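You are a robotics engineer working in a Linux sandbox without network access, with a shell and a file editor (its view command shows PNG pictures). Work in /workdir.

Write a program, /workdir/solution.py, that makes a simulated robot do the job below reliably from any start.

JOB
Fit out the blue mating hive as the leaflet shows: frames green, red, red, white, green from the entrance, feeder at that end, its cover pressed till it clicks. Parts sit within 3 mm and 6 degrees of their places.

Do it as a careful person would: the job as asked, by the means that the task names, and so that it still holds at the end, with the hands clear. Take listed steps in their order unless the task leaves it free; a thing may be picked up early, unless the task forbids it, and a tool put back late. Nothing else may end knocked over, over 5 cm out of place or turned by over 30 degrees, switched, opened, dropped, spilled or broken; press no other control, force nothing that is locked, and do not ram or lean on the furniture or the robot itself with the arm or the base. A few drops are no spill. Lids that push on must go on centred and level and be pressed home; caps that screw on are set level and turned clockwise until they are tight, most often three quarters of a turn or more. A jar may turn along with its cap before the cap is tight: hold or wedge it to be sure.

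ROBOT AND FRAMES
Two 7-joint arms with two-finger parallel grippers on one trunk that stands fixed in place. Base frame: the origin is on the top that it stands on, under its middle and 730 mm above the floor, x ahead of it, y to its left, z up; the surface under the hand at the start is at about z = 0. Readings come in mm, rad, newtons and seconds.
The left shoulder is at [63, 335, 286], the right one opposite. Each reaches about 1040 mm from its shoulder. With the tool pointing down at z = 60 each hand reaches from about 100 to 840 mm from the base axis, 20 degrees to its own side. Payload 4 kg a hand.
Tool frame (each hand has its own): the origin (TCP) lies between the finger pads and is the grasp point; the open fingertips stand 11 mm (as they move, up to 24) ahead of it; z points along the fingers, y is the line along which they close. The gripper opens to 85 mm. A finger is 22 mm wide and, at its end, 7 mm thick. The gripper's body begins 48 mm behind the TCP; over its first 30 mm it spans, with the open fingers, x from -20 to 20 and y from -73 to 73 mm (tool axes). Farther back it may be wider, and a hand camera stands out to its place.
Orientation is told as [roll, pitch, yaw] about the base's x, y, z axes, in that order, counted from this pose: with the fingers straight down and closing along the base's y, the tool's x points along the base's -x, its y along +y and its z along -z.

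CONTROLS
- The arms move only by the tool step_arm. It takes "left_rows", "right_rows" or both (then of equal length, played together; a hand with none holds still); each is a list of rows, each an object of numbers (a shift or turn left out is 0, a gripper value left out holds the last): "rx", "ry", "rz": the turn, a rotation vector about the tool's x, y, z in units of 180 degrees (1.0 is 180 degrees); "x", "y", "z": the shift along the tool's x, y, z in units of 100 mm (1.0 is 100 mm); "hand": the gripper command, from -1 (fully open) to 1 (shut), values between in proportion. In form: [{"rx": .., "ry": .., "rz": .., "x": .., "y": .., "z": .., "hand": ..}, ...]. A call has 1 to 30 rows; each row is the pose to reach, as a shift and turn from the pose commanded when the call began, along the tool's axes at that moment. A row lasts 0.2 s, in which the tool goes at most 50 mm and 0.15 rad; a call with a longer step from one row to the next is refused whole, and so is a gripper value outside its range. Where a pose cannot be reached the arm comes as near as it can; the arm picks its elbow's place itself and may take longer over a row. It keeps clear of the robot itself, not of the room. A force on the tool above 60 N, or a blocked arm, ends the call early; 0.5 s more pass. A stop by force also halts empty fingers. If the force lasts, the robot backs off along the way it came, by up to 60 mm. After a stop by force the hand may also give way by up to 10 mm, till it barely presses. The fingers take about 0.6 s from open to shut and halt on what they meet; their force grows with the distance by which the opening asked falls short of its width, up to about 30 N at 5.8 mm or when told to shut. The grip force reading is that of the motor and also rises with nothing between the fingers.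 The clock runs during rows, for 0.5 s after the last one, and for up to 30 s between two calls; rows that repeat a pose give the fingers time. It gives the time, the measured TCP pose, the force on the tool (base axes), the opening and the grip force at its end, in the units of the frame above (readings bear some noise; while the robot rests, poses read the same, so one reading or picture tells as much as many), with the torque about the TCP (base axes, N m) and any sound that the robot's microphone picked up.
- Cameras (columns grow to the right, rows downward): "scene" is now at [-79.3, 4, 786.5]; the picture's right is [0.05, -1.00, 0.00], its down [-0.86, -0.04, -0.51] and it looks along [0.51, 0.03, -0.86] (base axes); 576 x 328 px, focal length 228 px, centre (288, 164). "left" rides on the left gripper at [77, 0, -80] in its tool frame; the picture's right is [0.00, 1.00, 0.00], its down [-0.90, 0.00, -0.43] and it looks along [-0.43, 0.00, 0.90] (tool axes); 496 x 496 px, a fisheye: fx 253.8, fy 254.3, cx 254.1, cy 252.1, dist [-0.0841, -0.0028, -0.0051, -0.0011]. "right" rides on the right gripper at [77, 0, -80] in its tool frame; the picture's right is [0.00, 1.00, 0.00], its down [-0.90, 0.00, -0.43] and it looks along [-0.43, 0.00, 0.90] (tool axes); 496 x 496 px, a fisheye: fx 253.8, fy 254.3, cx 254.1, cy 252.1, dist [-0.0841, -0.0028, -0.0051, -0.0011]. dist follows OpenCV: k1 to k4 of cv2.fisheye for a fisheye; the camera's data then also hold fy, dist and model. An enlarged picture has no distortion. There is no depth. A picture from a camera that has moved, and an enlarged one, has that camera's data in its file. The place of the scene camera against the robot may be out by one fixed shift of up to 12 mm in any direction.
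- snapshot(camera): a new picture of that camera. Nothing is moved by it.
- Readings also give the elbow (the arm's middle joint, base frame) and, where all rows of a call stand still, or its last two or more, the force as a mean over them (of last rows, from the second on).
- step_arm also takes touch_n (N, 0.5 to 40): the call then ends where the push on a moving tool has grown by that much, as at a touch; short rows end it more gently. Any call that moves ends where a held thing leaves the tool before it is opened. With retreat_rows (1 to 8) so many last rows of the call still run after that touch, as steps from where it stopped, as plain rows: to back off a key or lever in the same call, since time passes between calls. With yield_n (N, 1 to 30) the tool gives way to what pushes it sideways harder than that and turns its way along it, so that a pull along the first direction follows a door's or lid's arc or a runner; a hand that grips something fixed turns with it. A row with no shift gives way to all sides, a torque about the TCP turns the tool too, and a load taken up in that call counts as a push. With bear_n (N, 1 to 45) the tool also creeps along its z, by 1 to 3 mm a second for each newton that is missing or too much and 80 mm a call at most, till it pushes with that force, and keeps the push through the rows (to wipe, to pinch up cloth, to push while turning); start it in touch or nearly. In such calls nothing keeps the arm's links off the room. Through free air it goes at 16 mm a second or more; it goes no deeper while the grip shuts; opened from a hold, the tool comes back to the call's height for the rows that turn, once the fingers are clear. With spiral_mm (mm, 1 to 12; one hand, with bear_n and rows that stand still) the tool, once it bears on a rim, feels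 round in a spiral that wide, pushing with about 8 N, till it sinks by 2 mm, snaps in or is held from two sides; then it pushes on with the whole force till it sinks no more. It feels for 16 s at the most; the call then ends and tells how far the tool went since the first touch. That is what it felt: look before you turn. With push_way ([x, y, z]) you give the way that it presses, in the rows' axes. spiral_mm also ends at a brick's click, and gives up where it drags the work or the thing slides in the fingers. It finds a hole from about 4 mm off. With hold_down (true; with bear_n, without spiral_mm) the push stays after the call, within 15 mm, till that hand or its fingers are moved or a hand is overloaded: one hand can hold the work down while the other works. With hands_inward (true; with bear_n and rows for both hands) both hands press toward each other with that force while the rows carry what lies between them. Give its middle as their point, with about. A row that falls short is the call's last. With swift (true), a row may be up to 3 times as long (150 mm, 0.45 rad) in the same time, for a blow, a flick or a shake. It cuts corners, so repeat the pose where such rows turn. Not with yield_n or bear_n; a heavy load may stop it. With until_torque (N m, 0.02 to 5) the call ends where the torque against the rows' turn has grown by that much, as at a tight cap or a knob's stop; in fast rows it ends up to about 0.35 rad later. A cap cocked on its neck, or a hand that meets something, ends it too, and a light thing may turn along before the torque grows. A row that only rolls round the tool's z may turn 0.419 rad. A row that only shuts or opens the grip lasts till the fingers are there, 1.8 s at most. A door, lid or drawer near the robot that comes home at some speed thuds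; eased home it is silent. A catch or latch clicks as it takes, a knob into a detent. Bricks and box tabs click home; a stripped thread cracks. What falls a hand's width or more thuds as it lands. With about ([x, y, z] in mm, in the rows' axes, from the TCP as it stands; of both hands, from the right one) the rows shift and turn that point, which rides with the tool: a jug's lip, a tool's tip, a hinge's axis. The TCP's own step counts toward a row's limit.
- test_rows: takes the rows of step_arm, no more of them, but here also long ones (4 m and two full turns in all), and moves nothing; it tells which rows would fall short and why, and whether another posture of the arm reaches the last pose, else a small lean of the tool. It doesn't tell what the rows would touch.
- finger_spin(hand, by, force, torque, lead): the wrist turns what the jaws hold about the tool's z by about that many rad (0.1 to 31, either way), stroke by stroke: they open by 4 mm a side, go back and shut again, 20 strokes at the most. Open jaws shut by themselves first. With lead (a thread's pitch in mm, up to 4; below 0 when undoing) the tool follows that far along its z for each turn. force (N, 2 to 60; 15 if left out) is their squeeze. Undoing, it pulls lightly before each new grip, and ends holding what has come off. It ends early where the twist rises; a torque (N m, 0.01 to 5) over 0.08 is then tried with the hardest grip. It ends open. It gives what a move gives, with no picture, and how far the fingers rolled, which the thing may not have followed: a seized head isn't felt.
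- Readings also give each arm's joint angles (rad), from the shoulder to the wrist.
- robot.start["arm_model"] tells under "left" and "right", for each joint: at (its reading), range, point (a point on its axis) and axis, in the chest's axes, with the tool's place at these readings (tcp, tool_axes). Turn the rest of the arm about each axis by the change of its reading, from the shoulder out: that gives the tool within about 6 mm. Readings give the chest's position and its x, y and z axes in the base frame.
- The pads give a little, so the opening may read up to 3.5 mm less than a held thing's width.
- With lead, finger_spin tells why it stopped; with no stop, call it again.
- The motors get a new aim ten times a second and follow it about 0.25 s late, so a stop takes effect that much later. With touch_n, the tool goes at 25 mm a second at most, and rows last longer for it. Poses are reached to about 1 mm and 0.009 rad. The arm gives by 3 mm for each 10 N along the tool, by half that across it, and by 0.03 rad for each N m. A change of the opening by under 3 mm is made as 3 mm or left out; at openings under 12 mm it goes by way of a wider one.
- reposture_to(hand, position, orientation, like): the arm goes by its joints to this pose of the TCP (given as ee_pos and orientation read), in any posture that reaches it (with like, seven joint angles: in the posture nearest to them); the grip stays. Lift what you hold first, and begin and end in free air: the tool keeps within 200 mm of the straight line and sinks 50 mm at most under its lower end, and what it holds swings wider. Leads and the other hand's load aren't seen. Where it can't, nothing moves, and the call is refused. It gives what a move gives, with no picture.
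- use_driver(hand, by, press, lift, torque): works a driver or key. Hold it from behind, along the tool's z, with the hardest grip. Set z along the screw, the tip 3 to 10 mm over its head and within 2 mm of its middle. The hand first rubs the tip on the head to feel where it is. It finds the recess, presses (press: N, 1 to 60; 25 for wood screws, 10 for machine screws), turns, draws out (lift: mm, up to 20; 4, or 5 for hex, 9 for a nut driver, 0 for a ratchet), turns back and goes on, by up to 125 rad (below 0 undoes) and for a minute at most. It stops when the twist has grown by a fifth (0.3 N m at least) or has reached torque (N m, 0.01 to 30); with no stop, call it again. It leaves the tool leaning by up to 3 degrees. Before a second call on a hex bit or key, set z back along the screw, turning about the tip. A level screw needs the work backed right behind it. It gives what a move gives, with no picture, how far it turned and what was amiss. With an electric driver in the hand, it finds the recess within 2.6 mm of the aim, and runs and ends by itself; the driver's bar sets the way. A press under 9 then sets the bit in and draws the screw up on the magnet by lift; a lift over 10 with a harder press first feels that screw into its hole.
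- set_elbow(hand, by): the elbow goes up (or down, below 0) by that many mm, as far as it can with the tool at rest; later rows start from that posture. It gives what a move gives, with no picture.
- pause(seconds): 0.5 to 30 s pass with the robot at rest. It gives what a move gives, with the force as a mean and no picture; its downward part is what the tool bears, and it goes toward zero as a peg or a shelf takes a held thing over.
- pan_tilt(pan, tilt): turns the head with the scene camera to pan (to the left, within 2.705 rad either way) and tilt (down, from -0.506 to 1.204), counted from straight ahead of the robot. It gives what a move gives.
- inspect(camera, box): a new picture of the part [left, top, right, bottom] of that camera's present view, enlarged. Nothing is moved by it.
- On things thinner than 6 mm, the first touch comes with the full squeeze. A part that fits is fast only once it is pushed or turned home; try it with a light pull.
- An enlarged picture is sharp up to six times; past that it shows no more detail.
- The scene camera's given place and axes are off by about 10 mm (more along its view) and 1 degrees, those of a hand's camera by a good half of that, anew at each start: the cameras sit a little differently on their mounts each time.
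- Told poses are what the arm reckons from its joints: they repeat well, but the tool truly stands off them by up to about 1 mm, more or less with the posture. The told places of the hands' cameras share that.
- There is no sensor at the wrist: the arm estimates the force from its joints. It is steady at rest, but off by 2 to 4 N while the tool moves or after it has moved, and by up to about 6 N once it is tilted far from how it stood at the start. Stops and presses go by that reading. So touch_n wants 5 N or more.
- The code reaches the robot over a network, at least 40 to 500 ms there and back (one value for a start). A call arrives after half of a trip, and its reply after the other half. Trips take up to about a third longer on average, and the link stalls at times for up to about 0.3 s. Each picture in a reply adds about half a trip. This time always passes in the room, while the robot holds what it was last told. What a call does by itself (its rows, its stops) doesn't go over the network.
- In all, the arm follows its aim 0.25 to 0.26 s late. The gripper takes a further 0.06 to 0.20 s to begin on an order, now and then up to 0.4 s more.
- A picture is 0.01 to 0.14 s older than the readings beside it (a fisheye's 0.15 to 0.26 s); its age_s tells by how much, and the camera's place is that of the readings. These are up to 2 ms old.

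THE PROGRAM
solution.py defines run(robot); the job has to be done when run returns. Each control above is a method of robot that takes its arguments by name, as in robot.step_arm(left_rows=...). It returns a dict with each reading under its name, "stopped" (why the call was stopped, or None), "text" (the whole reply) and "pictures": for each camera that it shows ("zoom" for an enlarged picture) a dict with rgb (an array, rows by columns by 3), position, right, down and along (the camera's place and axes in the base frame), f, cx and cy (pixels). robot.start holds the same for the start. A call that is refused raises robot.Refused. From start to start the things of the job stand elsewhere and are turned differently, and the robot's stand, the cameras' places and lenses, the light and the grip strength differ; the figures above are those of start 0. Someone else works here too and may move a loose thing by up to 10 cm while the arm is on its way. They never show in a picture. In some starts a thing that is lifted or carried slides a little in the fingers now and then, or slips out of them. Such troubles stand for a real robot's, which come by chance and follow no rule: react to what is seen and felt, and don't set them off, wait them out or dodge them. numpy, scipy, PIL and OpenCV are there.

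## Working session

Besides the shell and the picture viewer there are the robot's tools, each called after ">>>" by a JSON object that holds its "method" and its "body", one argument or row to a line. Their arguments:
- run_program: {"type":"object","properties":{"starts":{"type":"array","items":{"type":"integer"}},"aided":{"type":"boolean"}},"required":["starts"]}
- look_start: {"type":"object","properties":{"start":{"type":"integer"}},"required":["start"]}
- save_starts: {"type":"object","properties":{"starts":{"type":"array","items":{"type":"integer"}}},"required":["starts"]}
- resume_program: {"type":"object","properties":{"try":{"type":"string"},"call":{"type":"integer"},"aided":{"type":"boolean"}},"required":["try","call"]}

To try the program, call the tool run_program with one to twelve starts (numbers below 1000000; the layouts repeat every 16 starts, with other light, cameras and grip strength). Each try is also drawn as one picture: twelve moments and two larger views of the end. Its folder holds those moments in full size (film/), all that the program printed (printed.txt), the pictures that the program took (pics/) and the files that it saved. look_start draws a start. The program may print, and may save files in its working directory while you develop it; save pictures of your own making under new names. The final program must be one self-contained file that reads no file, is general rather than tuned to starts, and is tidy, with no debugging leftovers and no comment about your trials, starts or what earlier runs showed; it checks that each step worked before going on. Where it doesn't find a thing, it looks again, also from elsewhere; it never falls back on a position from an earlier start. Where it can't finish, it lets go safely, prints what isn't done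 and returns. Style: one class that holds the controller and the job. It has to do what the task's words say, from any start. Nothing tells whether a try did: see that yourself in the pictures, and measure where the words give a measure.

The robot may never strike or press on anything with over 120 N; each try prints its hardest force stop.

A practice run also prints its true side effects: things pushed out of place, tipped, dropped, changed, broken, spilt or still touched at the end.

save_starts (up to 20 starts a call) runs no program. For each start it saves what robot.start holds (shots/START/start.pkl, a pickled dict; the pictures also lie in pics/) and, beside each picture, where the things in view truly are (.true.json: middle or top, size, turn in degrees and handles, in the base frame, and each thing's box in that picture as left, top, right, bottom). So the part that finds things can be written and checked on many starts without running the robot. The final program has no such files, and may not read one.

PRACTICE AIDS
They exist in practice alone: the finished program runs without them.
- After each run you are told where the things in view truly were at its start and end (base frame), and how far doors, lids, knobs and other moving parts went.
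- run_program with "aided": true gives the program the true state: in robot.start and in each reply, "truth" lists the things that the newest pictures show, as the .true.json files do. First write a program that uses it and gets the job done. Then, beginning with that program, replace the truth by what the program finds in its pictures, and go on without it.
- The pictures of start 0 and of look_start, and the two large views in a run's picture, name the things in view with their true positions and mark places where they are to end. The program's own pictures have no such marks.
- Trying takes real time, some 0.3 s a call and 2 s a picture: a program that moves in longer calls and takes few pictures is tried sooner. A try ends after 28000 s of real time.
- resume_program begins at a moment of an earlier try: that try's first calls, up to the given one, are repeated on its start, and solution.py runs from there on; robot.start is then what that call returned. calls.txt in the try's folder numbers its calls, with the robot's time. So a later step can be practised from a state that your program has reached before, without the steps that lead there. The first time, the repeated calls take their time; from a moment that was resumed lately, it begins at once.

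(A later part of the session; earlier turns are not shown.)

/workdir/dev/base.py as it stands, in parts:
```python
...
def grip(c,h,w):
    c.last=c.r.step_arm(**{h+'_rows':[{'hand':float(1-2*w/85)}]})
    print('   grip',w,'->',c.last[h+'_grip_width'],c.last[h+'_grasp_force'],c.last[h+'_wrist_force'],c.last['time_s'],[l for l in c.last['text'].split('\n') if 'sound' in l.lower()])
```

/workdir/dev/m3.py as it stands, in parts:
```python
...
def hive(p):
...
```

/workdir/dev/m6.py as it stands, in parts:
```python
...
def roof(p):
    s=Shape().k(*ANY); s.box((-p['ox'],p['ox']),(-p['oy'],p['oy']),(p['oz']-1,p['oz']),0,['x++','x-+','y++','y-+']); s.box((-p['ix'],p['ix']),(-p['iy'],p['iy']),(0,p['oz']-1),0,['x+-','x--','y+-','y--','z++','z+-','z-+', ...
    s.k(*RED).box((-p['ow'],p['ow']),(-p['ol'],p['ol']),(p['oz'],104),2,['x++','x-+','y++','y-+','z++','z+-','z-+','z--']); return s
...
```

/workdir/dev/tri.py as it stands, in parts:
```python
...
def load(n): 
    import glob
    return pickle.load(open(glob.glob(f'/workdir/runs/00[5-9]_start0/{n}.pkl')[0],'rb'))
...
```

View /tmp/m2.png

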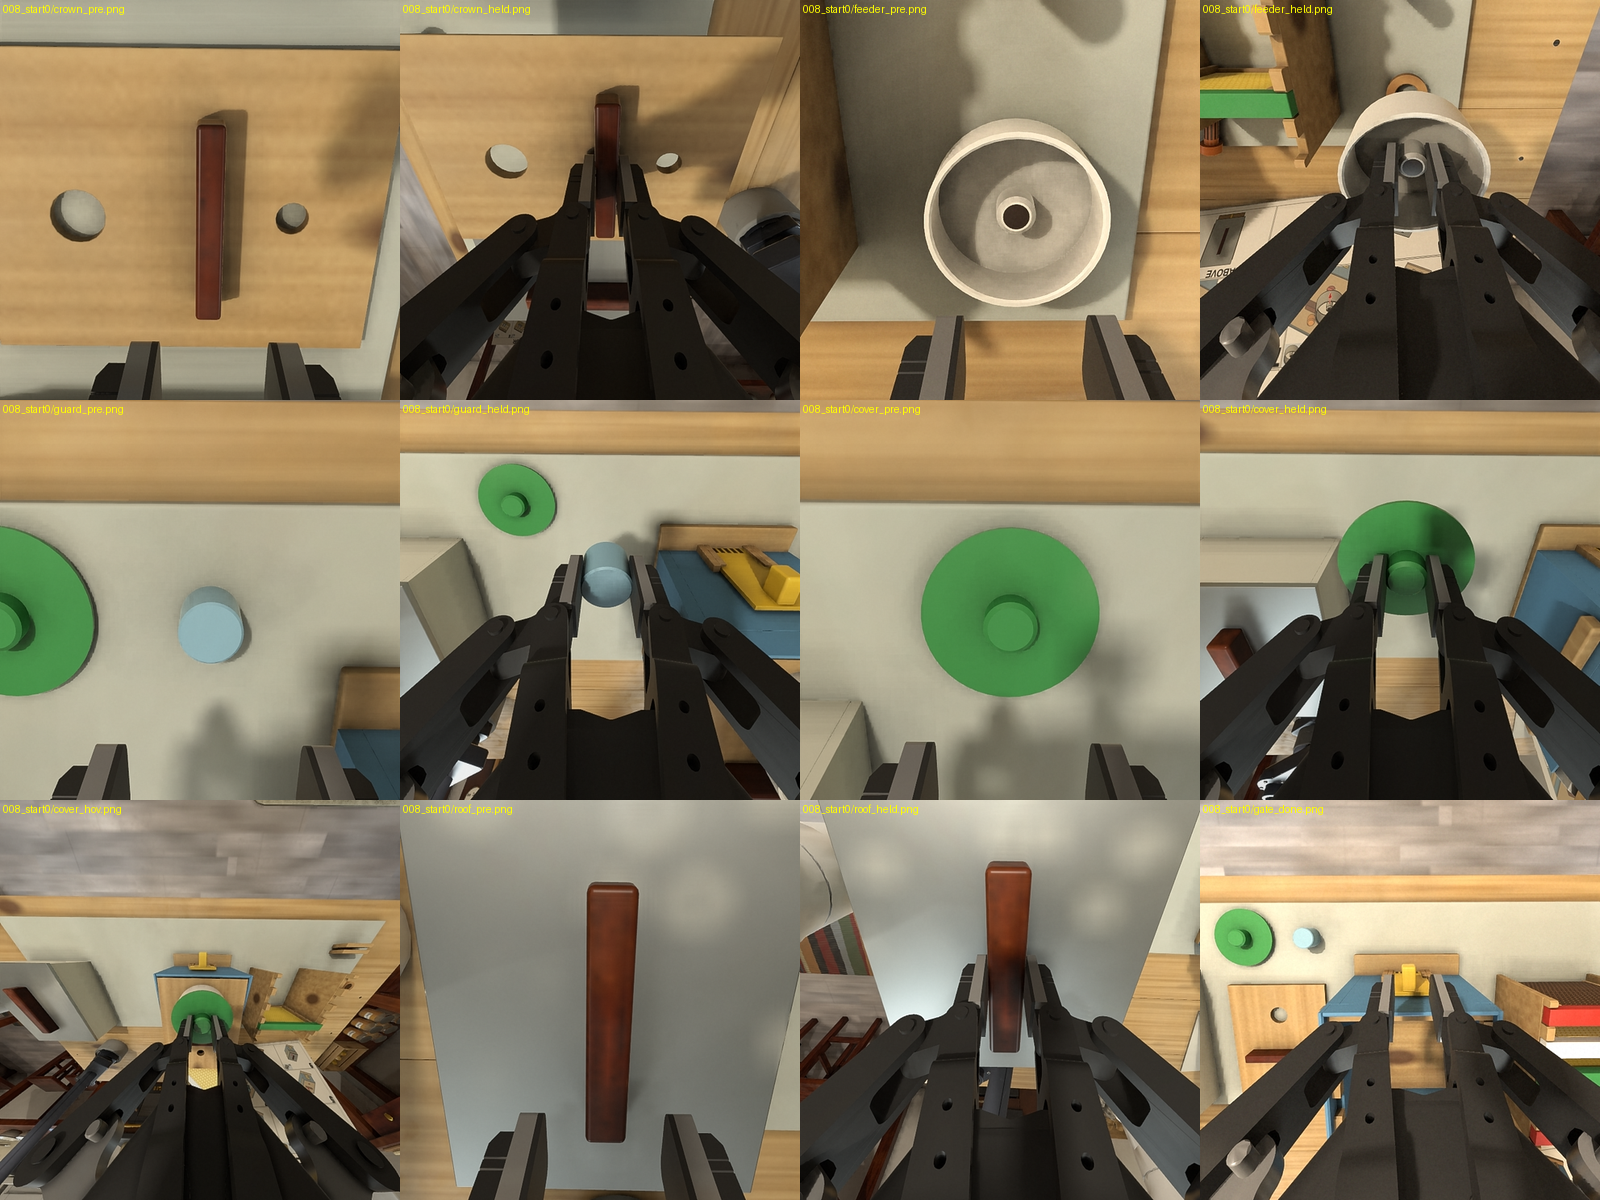

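View /tmp/m.png

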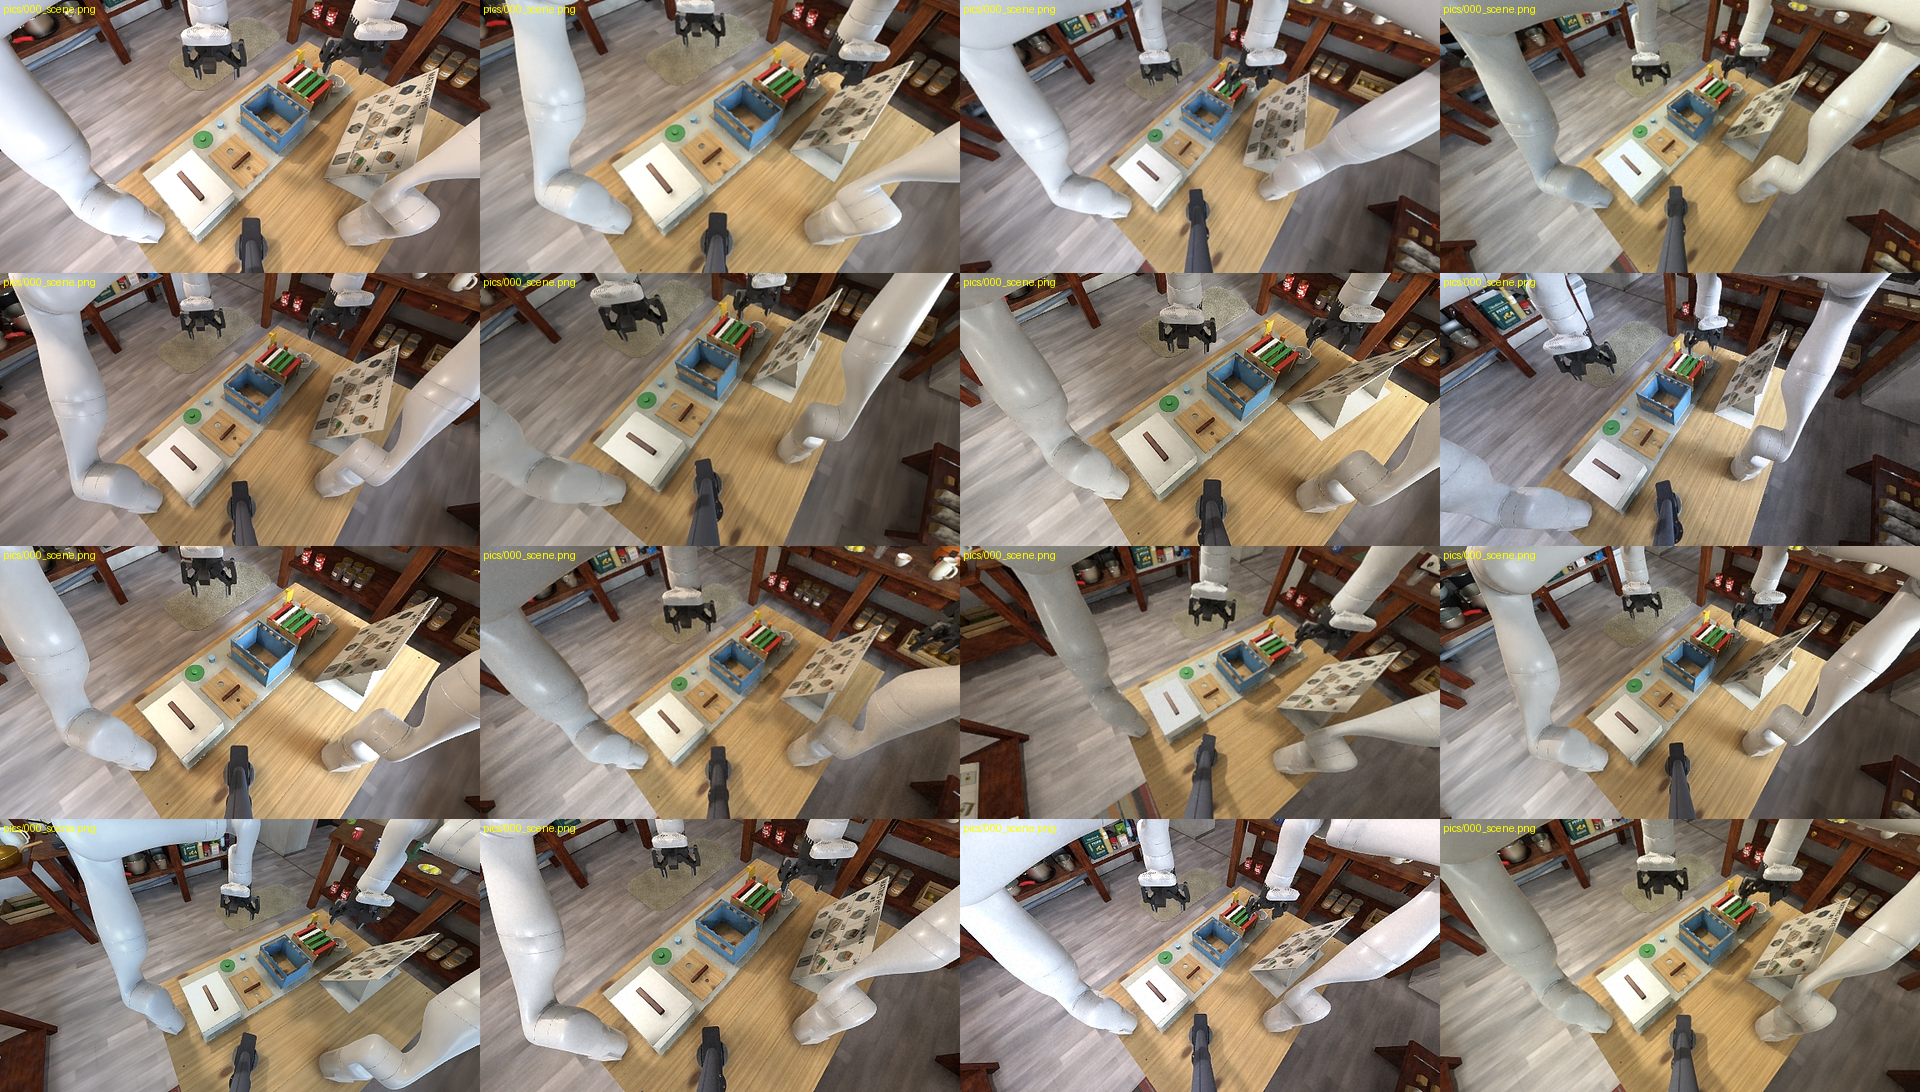

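```bash
cd /workdir; sed -n 1,27p runs/008_start0/printed.txt | cut -c1-215; grep -n inspect runs/008_start0/calls.txt | head -8; ls runs/008_start0/pics | head -5; python3 - <<'E'
import pickle,numpy as np,glob
for n in 'gate_pre gate_held gate_hov gate_hov2 gate_done frame0_pre frame0_held'.split():
    p=pickle.load(open(f'runs/008_start0/{n}.pkl','rb')); print(n,p['f'],p['cx'],p['cy'],p['rgb'].shape,{k:v for k,v in p.items() if k in('age_s','fy','model')})
s=pickle.load(open('shots/3/start.pkl','rb')); print(s.keys()); print({k:v for k,v in s['pictures']['left'].items() if k!='rgb'}); print(s['arm_model']['right'])
E
```

```text
left t 2.8 at [300.2 400.4 380.1] err [0.2 0.4 0.1] ang [-0.17  0.    0.  ] F [0.3, -1.6, -0.4] w 85.2 0.1 q [0.901, -0.318, 0.843, 1.782, 0.23, 1.573, 3.061]
rep right t 9.0 [ 480.2 -230.   380.2] err [0.2 0.  0.2] [ 0.    0.24 -0.21] like 0.0 [ 0.23  0.28 -0.    1.29  0.    1.57  2.13] q [0.223, 0.286, -0.01, 1.285, 0.002, 1.574, 2.121] None
rep right t 14.1 [ 599.9 -229.8  299.9] err [-0.1  0.2 -0.1] [-0.04 -0.2   0.13] like 0.0 [ 0.18  0.59 -0.    1.06  0.    1.49  0.6 ] q [0.187, 0.592, 0.01, 1.063, -0.005, 1.484, 0.609] None
== gate
right t 15.3 at [ 600.  -229.8  300.5] err [0.  0.2 0.5] ang [-0.08 -0.23  0.12] F [0.7, -0.2, 0.9] w 85.2 0.1 q [0.044, 0.429, -0.059, 1.37, -0.168, 1.129, 0.749]
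right t 17.0 at [ 786.9 -188.7  200.3] err [0.2 0.5 0.3] ang [-0.1   0.33  0.06] F [1.3, 0.2, 0.3] w 27.6 0.0 q [0.112, 1.025, -0.033, 0.569, -0.145, 1.337, 0.681]
right t 18.0 at [ 825.9 -228.2  152.1] err [ 0.2  0.  -0.3] ang [0.06 0.25 0.07] F [1.8, 0.6, 0.3] w 27.6 0.1 q [0.052, 1.213, -0.035, 0.307, -0.155, 1.417, 0.735]
right t 19.4 at [ 825.6 -227.7  107.4] err [-0.1  0.5  0. ] ang [-0.01  0.17  0.04] F [0.7, 0.2, 1.7] w 27.6 0.1 q [0.051, 1.215, -0.04, 0.445, -0.154, 1.278, 0.756]
   exact 0 [ 0.14 -0.53 -0.03] [ 0.01 -0.17 -0.04]
   exact 1 [ 0.54  0.47 -0.03] [ 0.04  0.35 -0.05]
   exact 2 [-0.26 -0.53 -0.23] [ 0.01 -0.17 -0.04]
   grip 0 -> 14.0 30.0 [0.9, 0.0, 0.6] 23.4 []
right t 24.7 at [ 825.6 -228.3  152.4] err [-0.1 -0.1  0. ] ang [-0.05  0.21  0.04] F [2.5, 0.0, 1.0] w 14.0 30.0 q [0.052, 1.21, -0.037, 0.314, -0.15, 1.412, 0.733]
right t 26.0 at [ 797.5 -185.5  179.9] err [ 0.2  0.1 -0.1] ang [-0.13  0.13  0.01] F [1.0, 0.4, 0.8] w 14.0 29.9 q [0.113, 1.07, -0.037, 0.534, -0.14, 1.321, 0.677]
right t 28.3 at [535.4  -1.4 189.9] err [-0.4  0.3 -0.1] ang [-0.12  0.36 -0.17] F [1.9, 0.8, 0.8] w 14.0 29.1 q [0.552, 0.546, -0.026, 1.559, -0.075, 0.749, 0.26]
right t 29.3 at [535.7  -1.6 163.2] err [-0.1  0.1 -0.7] ang [-0.11 -0.12 -0.15] F [0.8, 1.5, 1.2] w 14.0 29.4 q [0.553, 0.578, -0.026, 1.602, -0.073, 0.667, 0.262]
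   exact 0 [ 0.14 -0.13  0.71] [0.11 0.12 0.15]
   exact 1 [ 0.14 -0.23 -0.79] [0.11 0.12 0.15]
   exact 2 [-0.16  0.47  0.31] [-0.43 -0.42 -0.37]
STOP stopped in row 13 (right hand): the force on the tool changed by as much as was asked; the commanded pose now lies on the row's line, as far along as the tool got
right t 36.0 at [536.7  -0.9 119. ] err [0.7 0.7 4.8] ang [-0.03  0.11 -0.11] F [1.1, 0.6, 2.8] w 14.0 29.9 q [0.548, 0.646, -0.033, 1.644, -0.072, 0.559, 0.267]
   seat dz [0.85844988 0.82627811 1.08574081] stopped in row 13 (right hand): the force on the tool changed by as much as was asked; the commanded pose now lies on the row's line, as far along as the tool got []
   after [0.75844988 0.82627811 0.88574081] [1.5, 0.8, 0.7]
   grip 24 -> 24.0 0.1 [2.7, 1.8, 0.7] 38.0 []
   open [0.55844988 0.62627811 1.58574081]
right t 39.4 at [535.9  -1.7 188.9] err [-0.8 -0.8 -0.1] ang [0. 0. 0.] F [1.4, 0.2, 1.3] w 24.0 0.0 q [0.55, 0.546, -0.031, 1.564, -0.063, 0.738, 0.251]
right t 40.6 at [535.2  -2.2 230.4] err [-1.5 -1.3  0.4] ang [0. 0. 0.] F [2.0, 1.2, 0.6] w 24.0 0.1 q [0.55, 0.497, -0.031, 1.497, -0.058, 0.852, 0.241]
7:7 18.0 s inspect
14:14 24.8 s inspect
21:21 32.2 s inspect
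22:22 32.4 s inspect
27:27 39.4 s inspect
32:32 46.7 s inspect
39:39 54.8 s inspect
46:46 62.2 s inspect
000_left.json
000_left.png
000_right.json
000_right.png
000_scene.json
gate_pre 401.7 248.2 163.1 (496, 496, 3) {'age_s': 0.226}
gate_held 255.6 249.7 150.5 (496, 496, 3) {'age_s': 0.228}
gate_hov 115.6 247.8 247.8 (496, 496, 3) {'age_s': 0.228}
gate_hov2 1070.6 255.7 18.2 (496, 496, 3) {'age_s': 0.201}
gate_done 235.7 251.1 191.7 (496, 496, 3) {'age_s': 0.211}
frame0_pre 604.5 251.3 325.5 (496, 496, 3) {'age_s': 0.203}
frame0_held 255.6 249.7 150.5 (496, 496, 3) {'age_s': 0.217}
dict_keys(['stopped', 'text', 'time_s', 'left_ee_pos', 'left_orientation', 'left_wrist_force', 'left_moment', 'left_grip_width', 'left_grasp_force', 'left_joint angles', 'left_elbow', 'right_ee_pos', 'right_orientation', 'right_wrist_force', 'right_moment', 'right_grip_width', 'right_grasp_force', 'right_joint angles', 'right_elbow', 'chest position', 'chest axes', 'head pan, tilt', 'pictures', 'arm_model'])
{'position': array([375.2,  81.8, 392.5]), 'right': array([-0.0049,  1.    ,  0.0015]), 'down': array([0.9022, 0.0037, 0.4312]), 'along': array([ 0.4312,  0.0034, -0.9022]), 'f': 253.8, 'cx': 254.1, 'cy': 252.1, 'fy': 254.3, 'dist': array([-0.0841, -0.0028, -0.0051, -0.0011]), 'model': 'fisheye', 'age_s': 0.202}
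{'at': [0.30124, -0.04538, -0.1583, 1.66696, -0.00785, 1.51966, 2.68536], 'range': [[-3.05433, 3.05433], [-2.19911, 2.19911], [-3.05433, 3.05433], [0.03491, 2.53073], [-3.05433, 3.05433], [-2.04204, 2.04204], [-3.05433, 3.05433]], 'point': [[60.0, -330.0, -128.3], [61.6, -335.1, 0.0], [54.4, -344.1, 210.2], [42.4, -341.2, 420.3], [226.2, -243.2, 409.6], [321.0, -196.2, 404.1], [320.8, -196.0, 236.7]], 'axis': [[0.0, 0.0, 1.0], [-0.2968, 0.955, 0.0], [0.0433, 0.0135, -0.999], [-0.4434, 0.8963, -0.0072], [-0.8953, -0.4425, 0.0514], [-0.4431, 0.8965, 0.0006], [0.0005, -0.0004, 1.0]], 'slides': [False, False, False, False, False, False, False], 'tcp': [320.7, -195.9, 94.6], 'tool_axes': [[-1.0, -0.0028, 0.0005], [-0.0028, 1.0, 0.0004], [-0.0005, 0.0004, -1.0]]}
```

```bash
mkdir -p /workdir/src; cd /workdir/src; cat > a_head.py <<'E'
"""Fits out the mating hive: gate, frames, crown board, queen cage, feeder, bee guard, cover, roof.

Things are spotted by the colour and outline of their tops, and then measured by fitting their
edges to pictures from the hand cameras, which are first calibrated on the hive. One hand carries
a part while the other watches, so the part is lined up by sight before it is lowered by touch.

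Lengths are in mm and angles in degrees. A pose is a 4 x 4 matrix. A thing's own frame has its
origin under its middle and z up; the hive's y points to its entrance.
"""
from types import SimpleNamespace as Record

import cv2
import numpy as np
from scipy.spatial.transform import Rotation

X, Y, Z = EYE = np.eye(3)


# Poses

def shift(x=0.0, y=0.0, z=0.0):
    pose = np.eye(4)
    pose[:3, 3] = x, y, z
    return pose


def turn(x=0.0, y=0.0, z=0.0):
    pose = np.eye(4)
    pose[:3, :3] = Rotation.from_rotvec([x, y, z], degrees=True).as_matrix()
    return pose


def twist(step):
    return shift(*step[:3]) @ turn(*step[3:])


def inverse(pose):
    return np.linalg.inv(pose)


def between(start, end):
    """The shift and turn that lead from one pose to another, in the axes of the first."""
    way = inverse(start) @ end
    return np.r_[way[:3, 3], Rotation.from_matrix(way[:3, :3]).as_rotvec(degrees=True)]


def apply(pose, points):
    return np.asarray(points, float) @ pose[:3, :3].T + pose[:3, 3]


def place(pose):
    return pose[:3, 3].copy()


def bearing(vector):
    return np.degrees(np.arctan2(vector[1], vector[0]))


def tilt(pose):
    return np.degrees(np.arccos(np.clip(pose[2, 2], -1, 1)))


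def levelled(pose):
    return shift(*place(pose)) @ turn(z=bearing(pose[:, 0]))


def length(vectors):
    return np.linalg.norm(vectors, axis=-1)


def unit(vectors):
    return vectors / (length(vectors)[..., None] + 1e-12)


# Shapes: points on edges, to be sought in pictures, and solids, which hide what is behind them.
# An edge point has a direction, the normals of its two faces, a radius of rounding, a flag that
# tells if it shows between two visible faces, and weights on log RGB by which its thing stands out.

BLUE, WOOD, RED, GREEN = (-1, 0, 1), (1, 0, -1), (1, -1, 0), (-0.5, 1, -0.5)
YELLOW, ORANGE, WHITE, PLAIN = (0, 1, -1), (1, -0.5, -0.5), (0, 0, 1), (0, 0, 0)
TOP, FOOT, POSTS = "x-+ x++ y-+ y++ ", "x-- x+- y-- y+- ", "z-- z-+ z+- z++ "


def shape(*pieces, edges=None, boxes=(), tubes=()):
    return Record(
        edges=np.vstack([np.empty((0, 17)) if edges is None else edges] + [p.edges for p in pieces]),
        boxes=list(boxes) + [box for p in pieces for box in p.boxes],
        tubes=list(tubes) + [tube for p in pieces for tube in p.tubes])


def edge(points, direction, face, other_face, colour, rounding=0.0, crease=True):
    columns = points, direction, face, other_face, [rounding], [crease], colour
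    return shape(edges=np.hstack(
        [np.broadcast_to(column, (len(points), np.shape(column)[-1])) for column in columns]))


def block(x, y, z, colour=PLAIN, edges="", rounding=0.0, crease=True):
    """A box. The edge 'x+-' runs along x, on the high side in y and the low side in z."""
    low, high = np.sort([x, y, z], axis=1).T.astype(float)
    pieces = []
    for name in edges.split():
        axis = "xyz".index(name[0])
        faces = np.delete(EYE, axis, 0) * [[1 if sign == "+" else -1] for sign in name[1:]]
        size = high - low - 2 * rounding
        count = int(np.clip(size[axis] / 4, 4, 24))
        along = np.outer((np.arange(count) + 0.5) / count - 0.5, EYE[axis])
        points = (low + high) / 2 + size * (faces.sum(0) / 2 + along)
        pieces.append(edge(points, EYE[axis], *faces, colour, rounding, crease))
    inset = 0.05 + 0.3 * rounding
    return shape(*pieces, boxes=[(low + inset, high - inset)])


def circle(radius, z, colour=PLAIN, face=(1, 0), other_face=(0, 1), y=0.0, crease=True):
    """A round edge; the normals of its faces are given as (outward, upward)."""
    angles = np.linspace(0, 2 * np.pi, int(np.clip(2 * radius, 24, 64)), endpoint=False)
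    out = np.stack([np.cos(angles), np.sin(angles), 0 * angles], 1)
    faces = [unit(out * outward + Z * upward) for outward, upward in (face, other_face)]
    return edge(out * radius + (0, y, z), np.cross(Z, out), *faces, colour, crease=crease)


def cylinder(radius, foot, top, colour=PLAIN, bevel=0.0, bore=0.0):
    axis = np.outer(np.linspace(foot + 1, top - bevel - 1, int(np.clip((top - foot) / 3, 1, 10))), Z)
    pieces = [edge(axis, Z, a * X, b * Y, colour, radius, False) for a in (-1, 1) for b in (-1, 1)]
    pieces.append(circle(radius, foot, colour, other_face=(0, -1)))
    if bevel:
        pieces.append(circle(radius, top - bevel, colour, other_face=(1, 1), crease=False))
    pieces.append(circle(radius - bevel, top, colour, face=(1, bevel and 1)))
    if bore:
        pieces.append(circle(bore, top, colour, face=(-1, 0)))
    return shape(*pieces, tubes=[(radius, bore, foot, top - bevel / 2)])


def hive_shape():
    pieces = [block((-77, 77), (-99.5, 130.4), (0, 10), WOOD, "x++ y-+ y++", 1.5, False)]
    for side, out, inward in ((-1, "-", "+"), (1, "+", "-")):
        posts = f"y{out}+ z{out}- z{out}+"
        pieces += [
            block((side * 73, side * 77), (-99.5, 99.5), (10, 133), BLUE, posts, crease=False),
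            block((-77, 77), (side * 95.5, side * 99.5), (10, 133), BLUE, f"x{out}+", crease=False),
            block((side * 76, side * 89), (-91, 91), (94, 104), WOOD, f"y{out}+ y{out}-", 1.5, False),
            block((side * 25.5, side * 33), (99.5, 108.2), (10, 50), WOOD,
                  f"y{out}+ x++ z{out}+ z{out}-", 1),
            block((side * 18.8, side * 25.5), (104.7, 108.2), (10, 50), WOOD,
                  f"y{inward}+ x++ z{inward}+ z{inward}-", 1)]
    return shape(*pieces)


def frame_shape(colour):
    return shape(block((-72, 72), (-9, 9), (90, 100), colour, TOP + FOOT + POSTS, 1),
                 block((52, 58), (-9, 9), (0, 90), PLAIN, "z+- z++", 0.5),
                 block((-58, -52), (-9, 9), (0, 90), PLAIN, "z-- z-+", 0.5),
                 block((-52, 52), (-7, 7), (0, 90)))


def finger_lead(opening):
    """How far the fingertips stand ahead of the TCP."""
    return np.sqrt(57.2 ** 2 - (opening / 2 - 5.7) ** 2) - 32.8


def gripper_shape(opening):
    tip, pad = finger_lead(opening), opening / 2
    pieces = [shape(tubes=[(47, 0, -400, -62)]), block((-22, 22), (-70, 70), (-80, -45))]
    for side in (-1, 1):
        pieces += [block((-12.5, 12.5), (side * (pad - 1), side * (pad + 9)), (tip - 40, tip + 1.5)),
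                   block((-13, 13), (side * (pad + 2), side * (pad + 18)), (-48, tip - 4)),
                   block((-21, 21), (side * min(pad, 15), side * (pad / 2 + 52)), (-48, tip - 43))]
    return shape(*pieces)


def outline(form, eye):
    """The edge points of a shape as seen from the eye, which is given in the shape's frame."""
    middle, direction, face, other_face, rounding, crease, colour = np.split(
        form.edges, [3, 6, 9, 12, 13, 14], axis=1)
    sight = unit(eye - middle)
    facing = ((face * sight).sum(1) > 0).astype(int) + ((other_face * sight).sum(1) > 0)
    ridge = unit(face + other_face)
    side = unit(np.cross(direction, sight))
    side *= np.where((side * ridge).sum(1) < 0, -1, 1)[:, None]
    normal = np.where(facing[:, None] == 2, ridge, side)
    shows = (facing == 1) | ((facing == 2) & (crease[:, 0] > 0))
    points = middle + normal * rounding
    return points[shows], direction[shows], normal[shows], (colour * (facing[:, None] == 1))[shows]


def hidden(form, points, eye):
    """Which points a shape's solids hide from the eye; both are given in the shape's frame."""
    way = eye - points
    way = np.where(abs(way) < 1e-9, 1e-9, way)
    result = np.zeros(len(points), bool)
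    for low, high in form.boxes:
        ends = np.sort([(low - points) / way, (high - points) / way], axis=0)
        result |= np.maximum(ends[0].max(1), 0) < np.minimum(ends[1].min(1), 1)
    for radius, bore, foot, top in form.tubes:
        ends = np.sort([(z - points[:, 2]) / way[:, 2] for z in (foot + 0.3, top - 0.3)], axis=0)
        enter, leave = np.maximum(ends[0], 0), np.minimum(ends[1], 1)
        nearest = -(points * way)[:, :2].sum(1) / (way * way)[:, :2].sum(1)
        inner, first, last = (length((points + way * share[:, None])[:, :2])
                              for share in (np.clip(nearest, enter, leave), enter, leave))
        result |= (enter < leave) & (inner < radius - 0.3) & (np.maximum(first, last) > bore + 0.1)
    return result


# The kit

def mark(colour, height, size, corner=0.0, wall=np.inf):
    """The top face by which a thing is spotted: a rounded rectangle, or a ring along its border."""
    return Record(colour=colour, height=height, size=size, corner=corner, wall=wall)


def part(name, form, top_mark, **more):
    """rest: height of its foot where it is stored. twins: turns about z that leave it the same.
    width, opening: between the fingers when it is held, and before. pinch: the middle of the grip.
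    across: heading of the line that the fingers close along, from y. leans: of the tool about it.
    lift: how far it comes straight up out of its holder. near: height over its seat at which it
    is about to engage. focus: the reach of what matters in a picture of it."""
    usual = dict(rest=0.0, twins=(0,), across=-90, leans=(0, 10, -10, 20, -20), lift=20.0, focus=80.0)
    return Record(name=name, shape=form, mark=top_mark, **{**usual, **more})


def frame(name, colour, key):
    return part(f"{name} frame", frame_shape(key), mark(colour, 100, (144, 18)), rest=7, twins=(0, 180),
                width=18, opening=25, pinch=(0, 0, 97), across=0, leans=(0, 10, -10), lift=105,
                near=23, focus=125)


ROUND = (0, 90, 180, 270)
HANDLE_BROWN = (110, 45, 32)
HIVE = part("hive", hive_shape(), mark((50, 100, 140), 133, (154, 199), wall=5), focus=150)
GATE = part("entrance gate",
            shape(block((-25, 25), (0, 4), (0, 90), YELLOW, TOP + FOOT + POSTS),
                  block((-7, 7), (1, 29), (70, 88), YELLOW, "x++ x+- y-+ y++ y-- y+- z-+ z++", 1.5)),
            mark((215, 170, 35), 88, (14, 29)), width=14, opening=28, pinch=(0, 29.3, 81),
            leans=(0, 8, 13, 16, 18, -10, -20), lift=38, near=45, focus=70)
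GREEN_FRAME = frame("green", (70, 150, 70), GREEN)
RED_FRAME = frame("red", (210, 60, 50), RED)
WHITE_FRAME = frame("white", (240, 240, 235), WHITE)
CROWN = part("crown board",
             shape(block((-72, 72), (-94.5, 94.5), (0, 7), WOOD, TOP + FOOT),
                   circle(12.8, 7, face=(-1, 0), y=47), circle(7.6, 7, face=(-1, 0), y=-52.5),
                   block((-45, 45), (-20, -8), (7, 25), RED, TOP + POSTS, 1.5)),
             mark(HANDLE_BROWN, 25, (90, 12)), width=12, opening=30, pinch=(0, -14, 17), across=0,
             near=12, focus=135)
CAGE = part("queen cage",
            shape(cylinder(11, 50, 64, ORANGE, bevel=2), cylinder(6.5, 0, 50, ORANGE)),
            mark((235, 120, 45), 64, (22, 22), 11), rest=3, twins=ROUND, width=22, opening=36,
            pinch=(0, 0, 59.5), leans=(0, 6, -6, 12, -12), lift=48, near=55)
FEEDER = part("feeder",
              shape(cylinder(40, 6, 38, bore=37), circle(6, 26), shape(tubes=[(9, 0, 0, 25), (40, 0, 6, 9)])),
              mark((235, 232, 225), 38, (80, 80), 40, wall=3), rest=4, twins=ROUND, width=18,
              opening=30, pinch=(0, 0, 19), leans=(0, 6, -6), near=11, focus=95)
GUARD = part("bee guard", cylinder(14, 0, 25, BLUE, bevel=1), mark((130, 180, 205), 25, (28, 28), 14),
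             twins=ROUND, width=28, opening=42, pinch=(0, 0, 15), leans=(0, 6, -6), near=22, focus=70)
COVER = part("feeder cover",
             shape(cylinder(41, 3, 6, GREEN), cylinder(12, 6, 19, bevel=2)),
             mark((70, 150, 70), 6, (82, 82), 41), twins=ROUND, width=24, opening=38,
             pinch=(0, 0, 13.5), leans=(0,), near=9)
ROOF = part("roof",
            shape(block((-86, 86), (-108.5, 108.5), (82, 83), PLAIN, TOP),
                  block((-85, 85), (-107.5, 107.5), (0, 82), PLAIN, FOOT + POSTS),
                  block((-10, 10), (-60, 60), (83, 104), RED, TOP + POSTS, 2)),
            mark(HANDLE_BROWN, 104, (20, 120)), twins=(0, 180), width=20, opening=38, pinch=(0, 0, 95),
            near=30, focus=170)

# The leaflet's steps: a part, the thing that takes it, and its seat in that thing's frame.
STEPS = [
    (GATE, HIVE, shift(0, 100.1, 10)),
    (GREEN_FRAME, HIVE, shift(0, 70, 25)),
    (RED_FRAME, HIVE, shift(0, 35, 25)),
    (RED_FRAME, HIVE, shift(0, 0, 25)),
    (WHITE_FRAME, HIVE, shift(0, -35, 25)),
    (GREEN_FRAME, HIVE, shift(0, -70, 25)),
    (CROWN, HIVE, shift(0, 0, 126)),
    (CAGE, CROWN, shift(0, -52.5, -43)),
    (FEEDER, CROWN, shift(0, 47, 1)),
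    (GUARD, FEEDER, shift(0, 0, 9)),
    (COVER, FEEDER, shift(0, 0, 35)),
    (ROOF, HIVE, shift(0, 0, 104)),
]

E
cd /workdir; python3 - <<'E'
import pickle
for m in (1,):
    p=pickle.load(open(f'/tmp/par_{m}.pkl','rb')); print({k:round(float(v),2) for k,v in p.items()})
E
python3 dev/m6.py | cut -c1-260; python3 dev/m7.py | cut -c1-260; ls runs/006_start0 runs/007_start0 | grep pkl | tr '\n' ' '
```

```text
{'X': 76.91, 'Y': 99.39, 'H': 133.0, 't': 3.0, 'Lz': 8.89, 'LX': 77.4, 'LY': 130.13, 'RX': 89.0, 'RY': 90.86, 'Rz0': 94.65, 'Rz1': 104.0, 'ha': 30.12, 'hb': -40.18, 'hyaw': -0.07, 'rcx': -1.0, 'rcy': -6.9, 'rcz': -5.33, 'rrx': -0.24, 'rry': -0.12, 'rrz': 0.0, 'lcx': 0.03, 'lcy': -2.7, 'lcz': 3.88, 'lrx': 0.33, 'lry': 0.37, 'lrz': -0.48}
gate
gw=24.92(0.01), gt=3.90(0.02), kw=6.89(0.01), kl=28.72(0.02), k0=70.33(0.05), k1=87.83(0.03), ga=395.25(0.01), gb=102.63(0.05), gy=-0.05(0.03), grx=-1.30(0.03), gz=11.87(0.02)
med res [('s', 121, 0.11), ('s', 136, 0.19), ('s', 102, 1.43), ('s', 112, 0.5), ('s', 137, 0.36)]
cage
cr=10.97(0.01), ch=14.10(0.06), cc=1.97(0.02), ca=395.26(0.01), cb=19.76(0.01), cz=15.12(0.02)
med res [('s', 68, 0.13), ('s', 77, 0.22), ('s', 31, 1.08), ('s', 71, 1.06)]
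feeder
fr=40.07(0.01), fi=36.91(0.01), f0=7.13(0.06), dr=5.95(0.02), dz=27.11(0.05), mr=9.01(0.02), mz=24.93(0.05), fa=395.00(0.01), fb=-90.31(0.01), fz=14.85(0.03)
med res [('s', 145, 0.18), ('s', 123, 0.22), ('s', 116, 1.09), ('s', 128, 0.23)]
guard
ur=13.93(0.01), uc=0.90(0.02), ua=-109.64(0.01), ub=115.00(0.01)
med res [('s', 59, 0.22), ('s', 37, 1.39), ('s', 75, 0.74), ('s', 30, 0.7)]
cover
vr=40.92(0.01), v0=2.99(0.03), v1=6.03(0.02), nr=11.97(0.02), nc=2.00(0.03), va=-204.51(0.01), vb=115.13(0.01)
med res [('s', 114, 0.37), ('s', 75, 1.13), ('s', 120, 0.61), ('s', 122, 0.1)]
crown
wx=71.92(0.04), wy=94.45(0.03), wt=6.92(0.06), h1r=12.81(0.03), h1y=46.78(0.06), h2r=7.59(0.04), h2y=-52.62(0.07), hx=44.69(0.02), hy=-14.05(0.04), hw=5.92(0.03), wa=-164.72(0.02), wb=-50.12(0.03), wyaw=-0.12(0.02)
med res [('s', 169, 0.24), ('s', 160, 0.35), ('s', 172, 0.13)]
roof
ox=85.64(0.04), oy=108.37(0.04), oz=82.87(0.05), ix=85.33(0.04), iy=107.51(0.03), ow=9.69(0.03), ol=59.62(0.03), oa=-364.98(0.02), ob=-40.25(0.02), oyaw=-0.06(0.02)
med res [('s', 179, 0.25), ('s', 152, 0.23), ('s', 154, 0.24), ('s', 156, 0.2)]
g0=25.52(0.01), g1=33.11(0.01), gy=108.18(0.01), gz=49.78(0.02), l0=18.76(0.01), ly=105.21(0.01), LY=130.46(0.02)
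med res [('s', 124, 0.54), ('s', 125, 0.58), ('s', 59, 0.41), ('s', 124, 0.43), ('s', 79, 0.57), ('s', 177, 0.7)]
s0=64.92(0.02), sw=7.99(0.01), sz0=114.28(0.05), sz1=123.60(0.04), e0=87.43(0.02), ez0=115.14(0.08), ez1=124.84(0.07)
med res [('s', 50, 0.38), ('s', 21, 0.18), ('s', 21, 0.25), ('s', 154, 0.24), ('s', 46, 0.67), ('s', 26, 0.22), ('s', 153, 0.18), ('s', 136, 0.35), ('s', 131, 0.16), ('s', 151, 0.15)]
fx=71.96(0.01), fy=9.03(0.01), fz0=90.01(0.05), b0=52.02(0.02), b1=57.88(0.02), by=8.88(0.02), fa=240.18(0.01), fb=39.85(0.01), fa2=239.95(0.02), fb2=-99.95(0.02), fz=18.92(0.03)
med res [('s', 118, 0.31), ('t', 121, 0.27), ('s', 148, 0.26), ('t', 149, 0.42), ('s', 31, 0.35), ('s', 146, 0.46), ('t', 146, 0.39), ('s', 67, 0.71), ('s', 64, 0.36)]
d_rack.pkl e_rack.pkl f_rack.pkl g_full.pkl g_hive.pkl h_full.pkl h_hive.pkl i_full.pkl i_hive.pkl j_full.pkl j_hive.pkl l_full.pkl l_hive.pkl m_full.pkl m_hive.pkl n_crown.pkl o_crown.pkl p_cover.pkl p_guard.pkl q_cover.pkl q_guard.pkl r_roof.pkl s_roof.pkl La0.pkl La1.pkl Lb0.pkl Lb1.pkl Lc0.pkl Ld0.pkl Le0.pkl Lf0.pkl Lg0.pkl Lh0.pkl Li0.pkl Lj0.pkl Lk0.pkl Ll0.pkl Ll1.pkl Ll2.pkl Lm0.pkl Lm1.pkl Lm2.pkl Ln0.pkl Lo0.pkl Ra0.pkl Ra1.pkl Rb0.pkl Rc0.pkl Rc1.pkl Rd0.pkl Rd1.pkl Re0.pkl Re1.pkl Rf0.pkl Rg0.pkl Rh0.pkl Ri0.pkl Rj0.pkl Rk0.pkl Rm0.pkl Rm1.pkl Rm2.pkl Rn0.pkl Rn1.pkl Rn2.pkl Ro0.pkl Ro1.pkl Rp0.pkl Rp1.pkl Rq0.pkl Rq1.pkl Rr0.pkl 
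```

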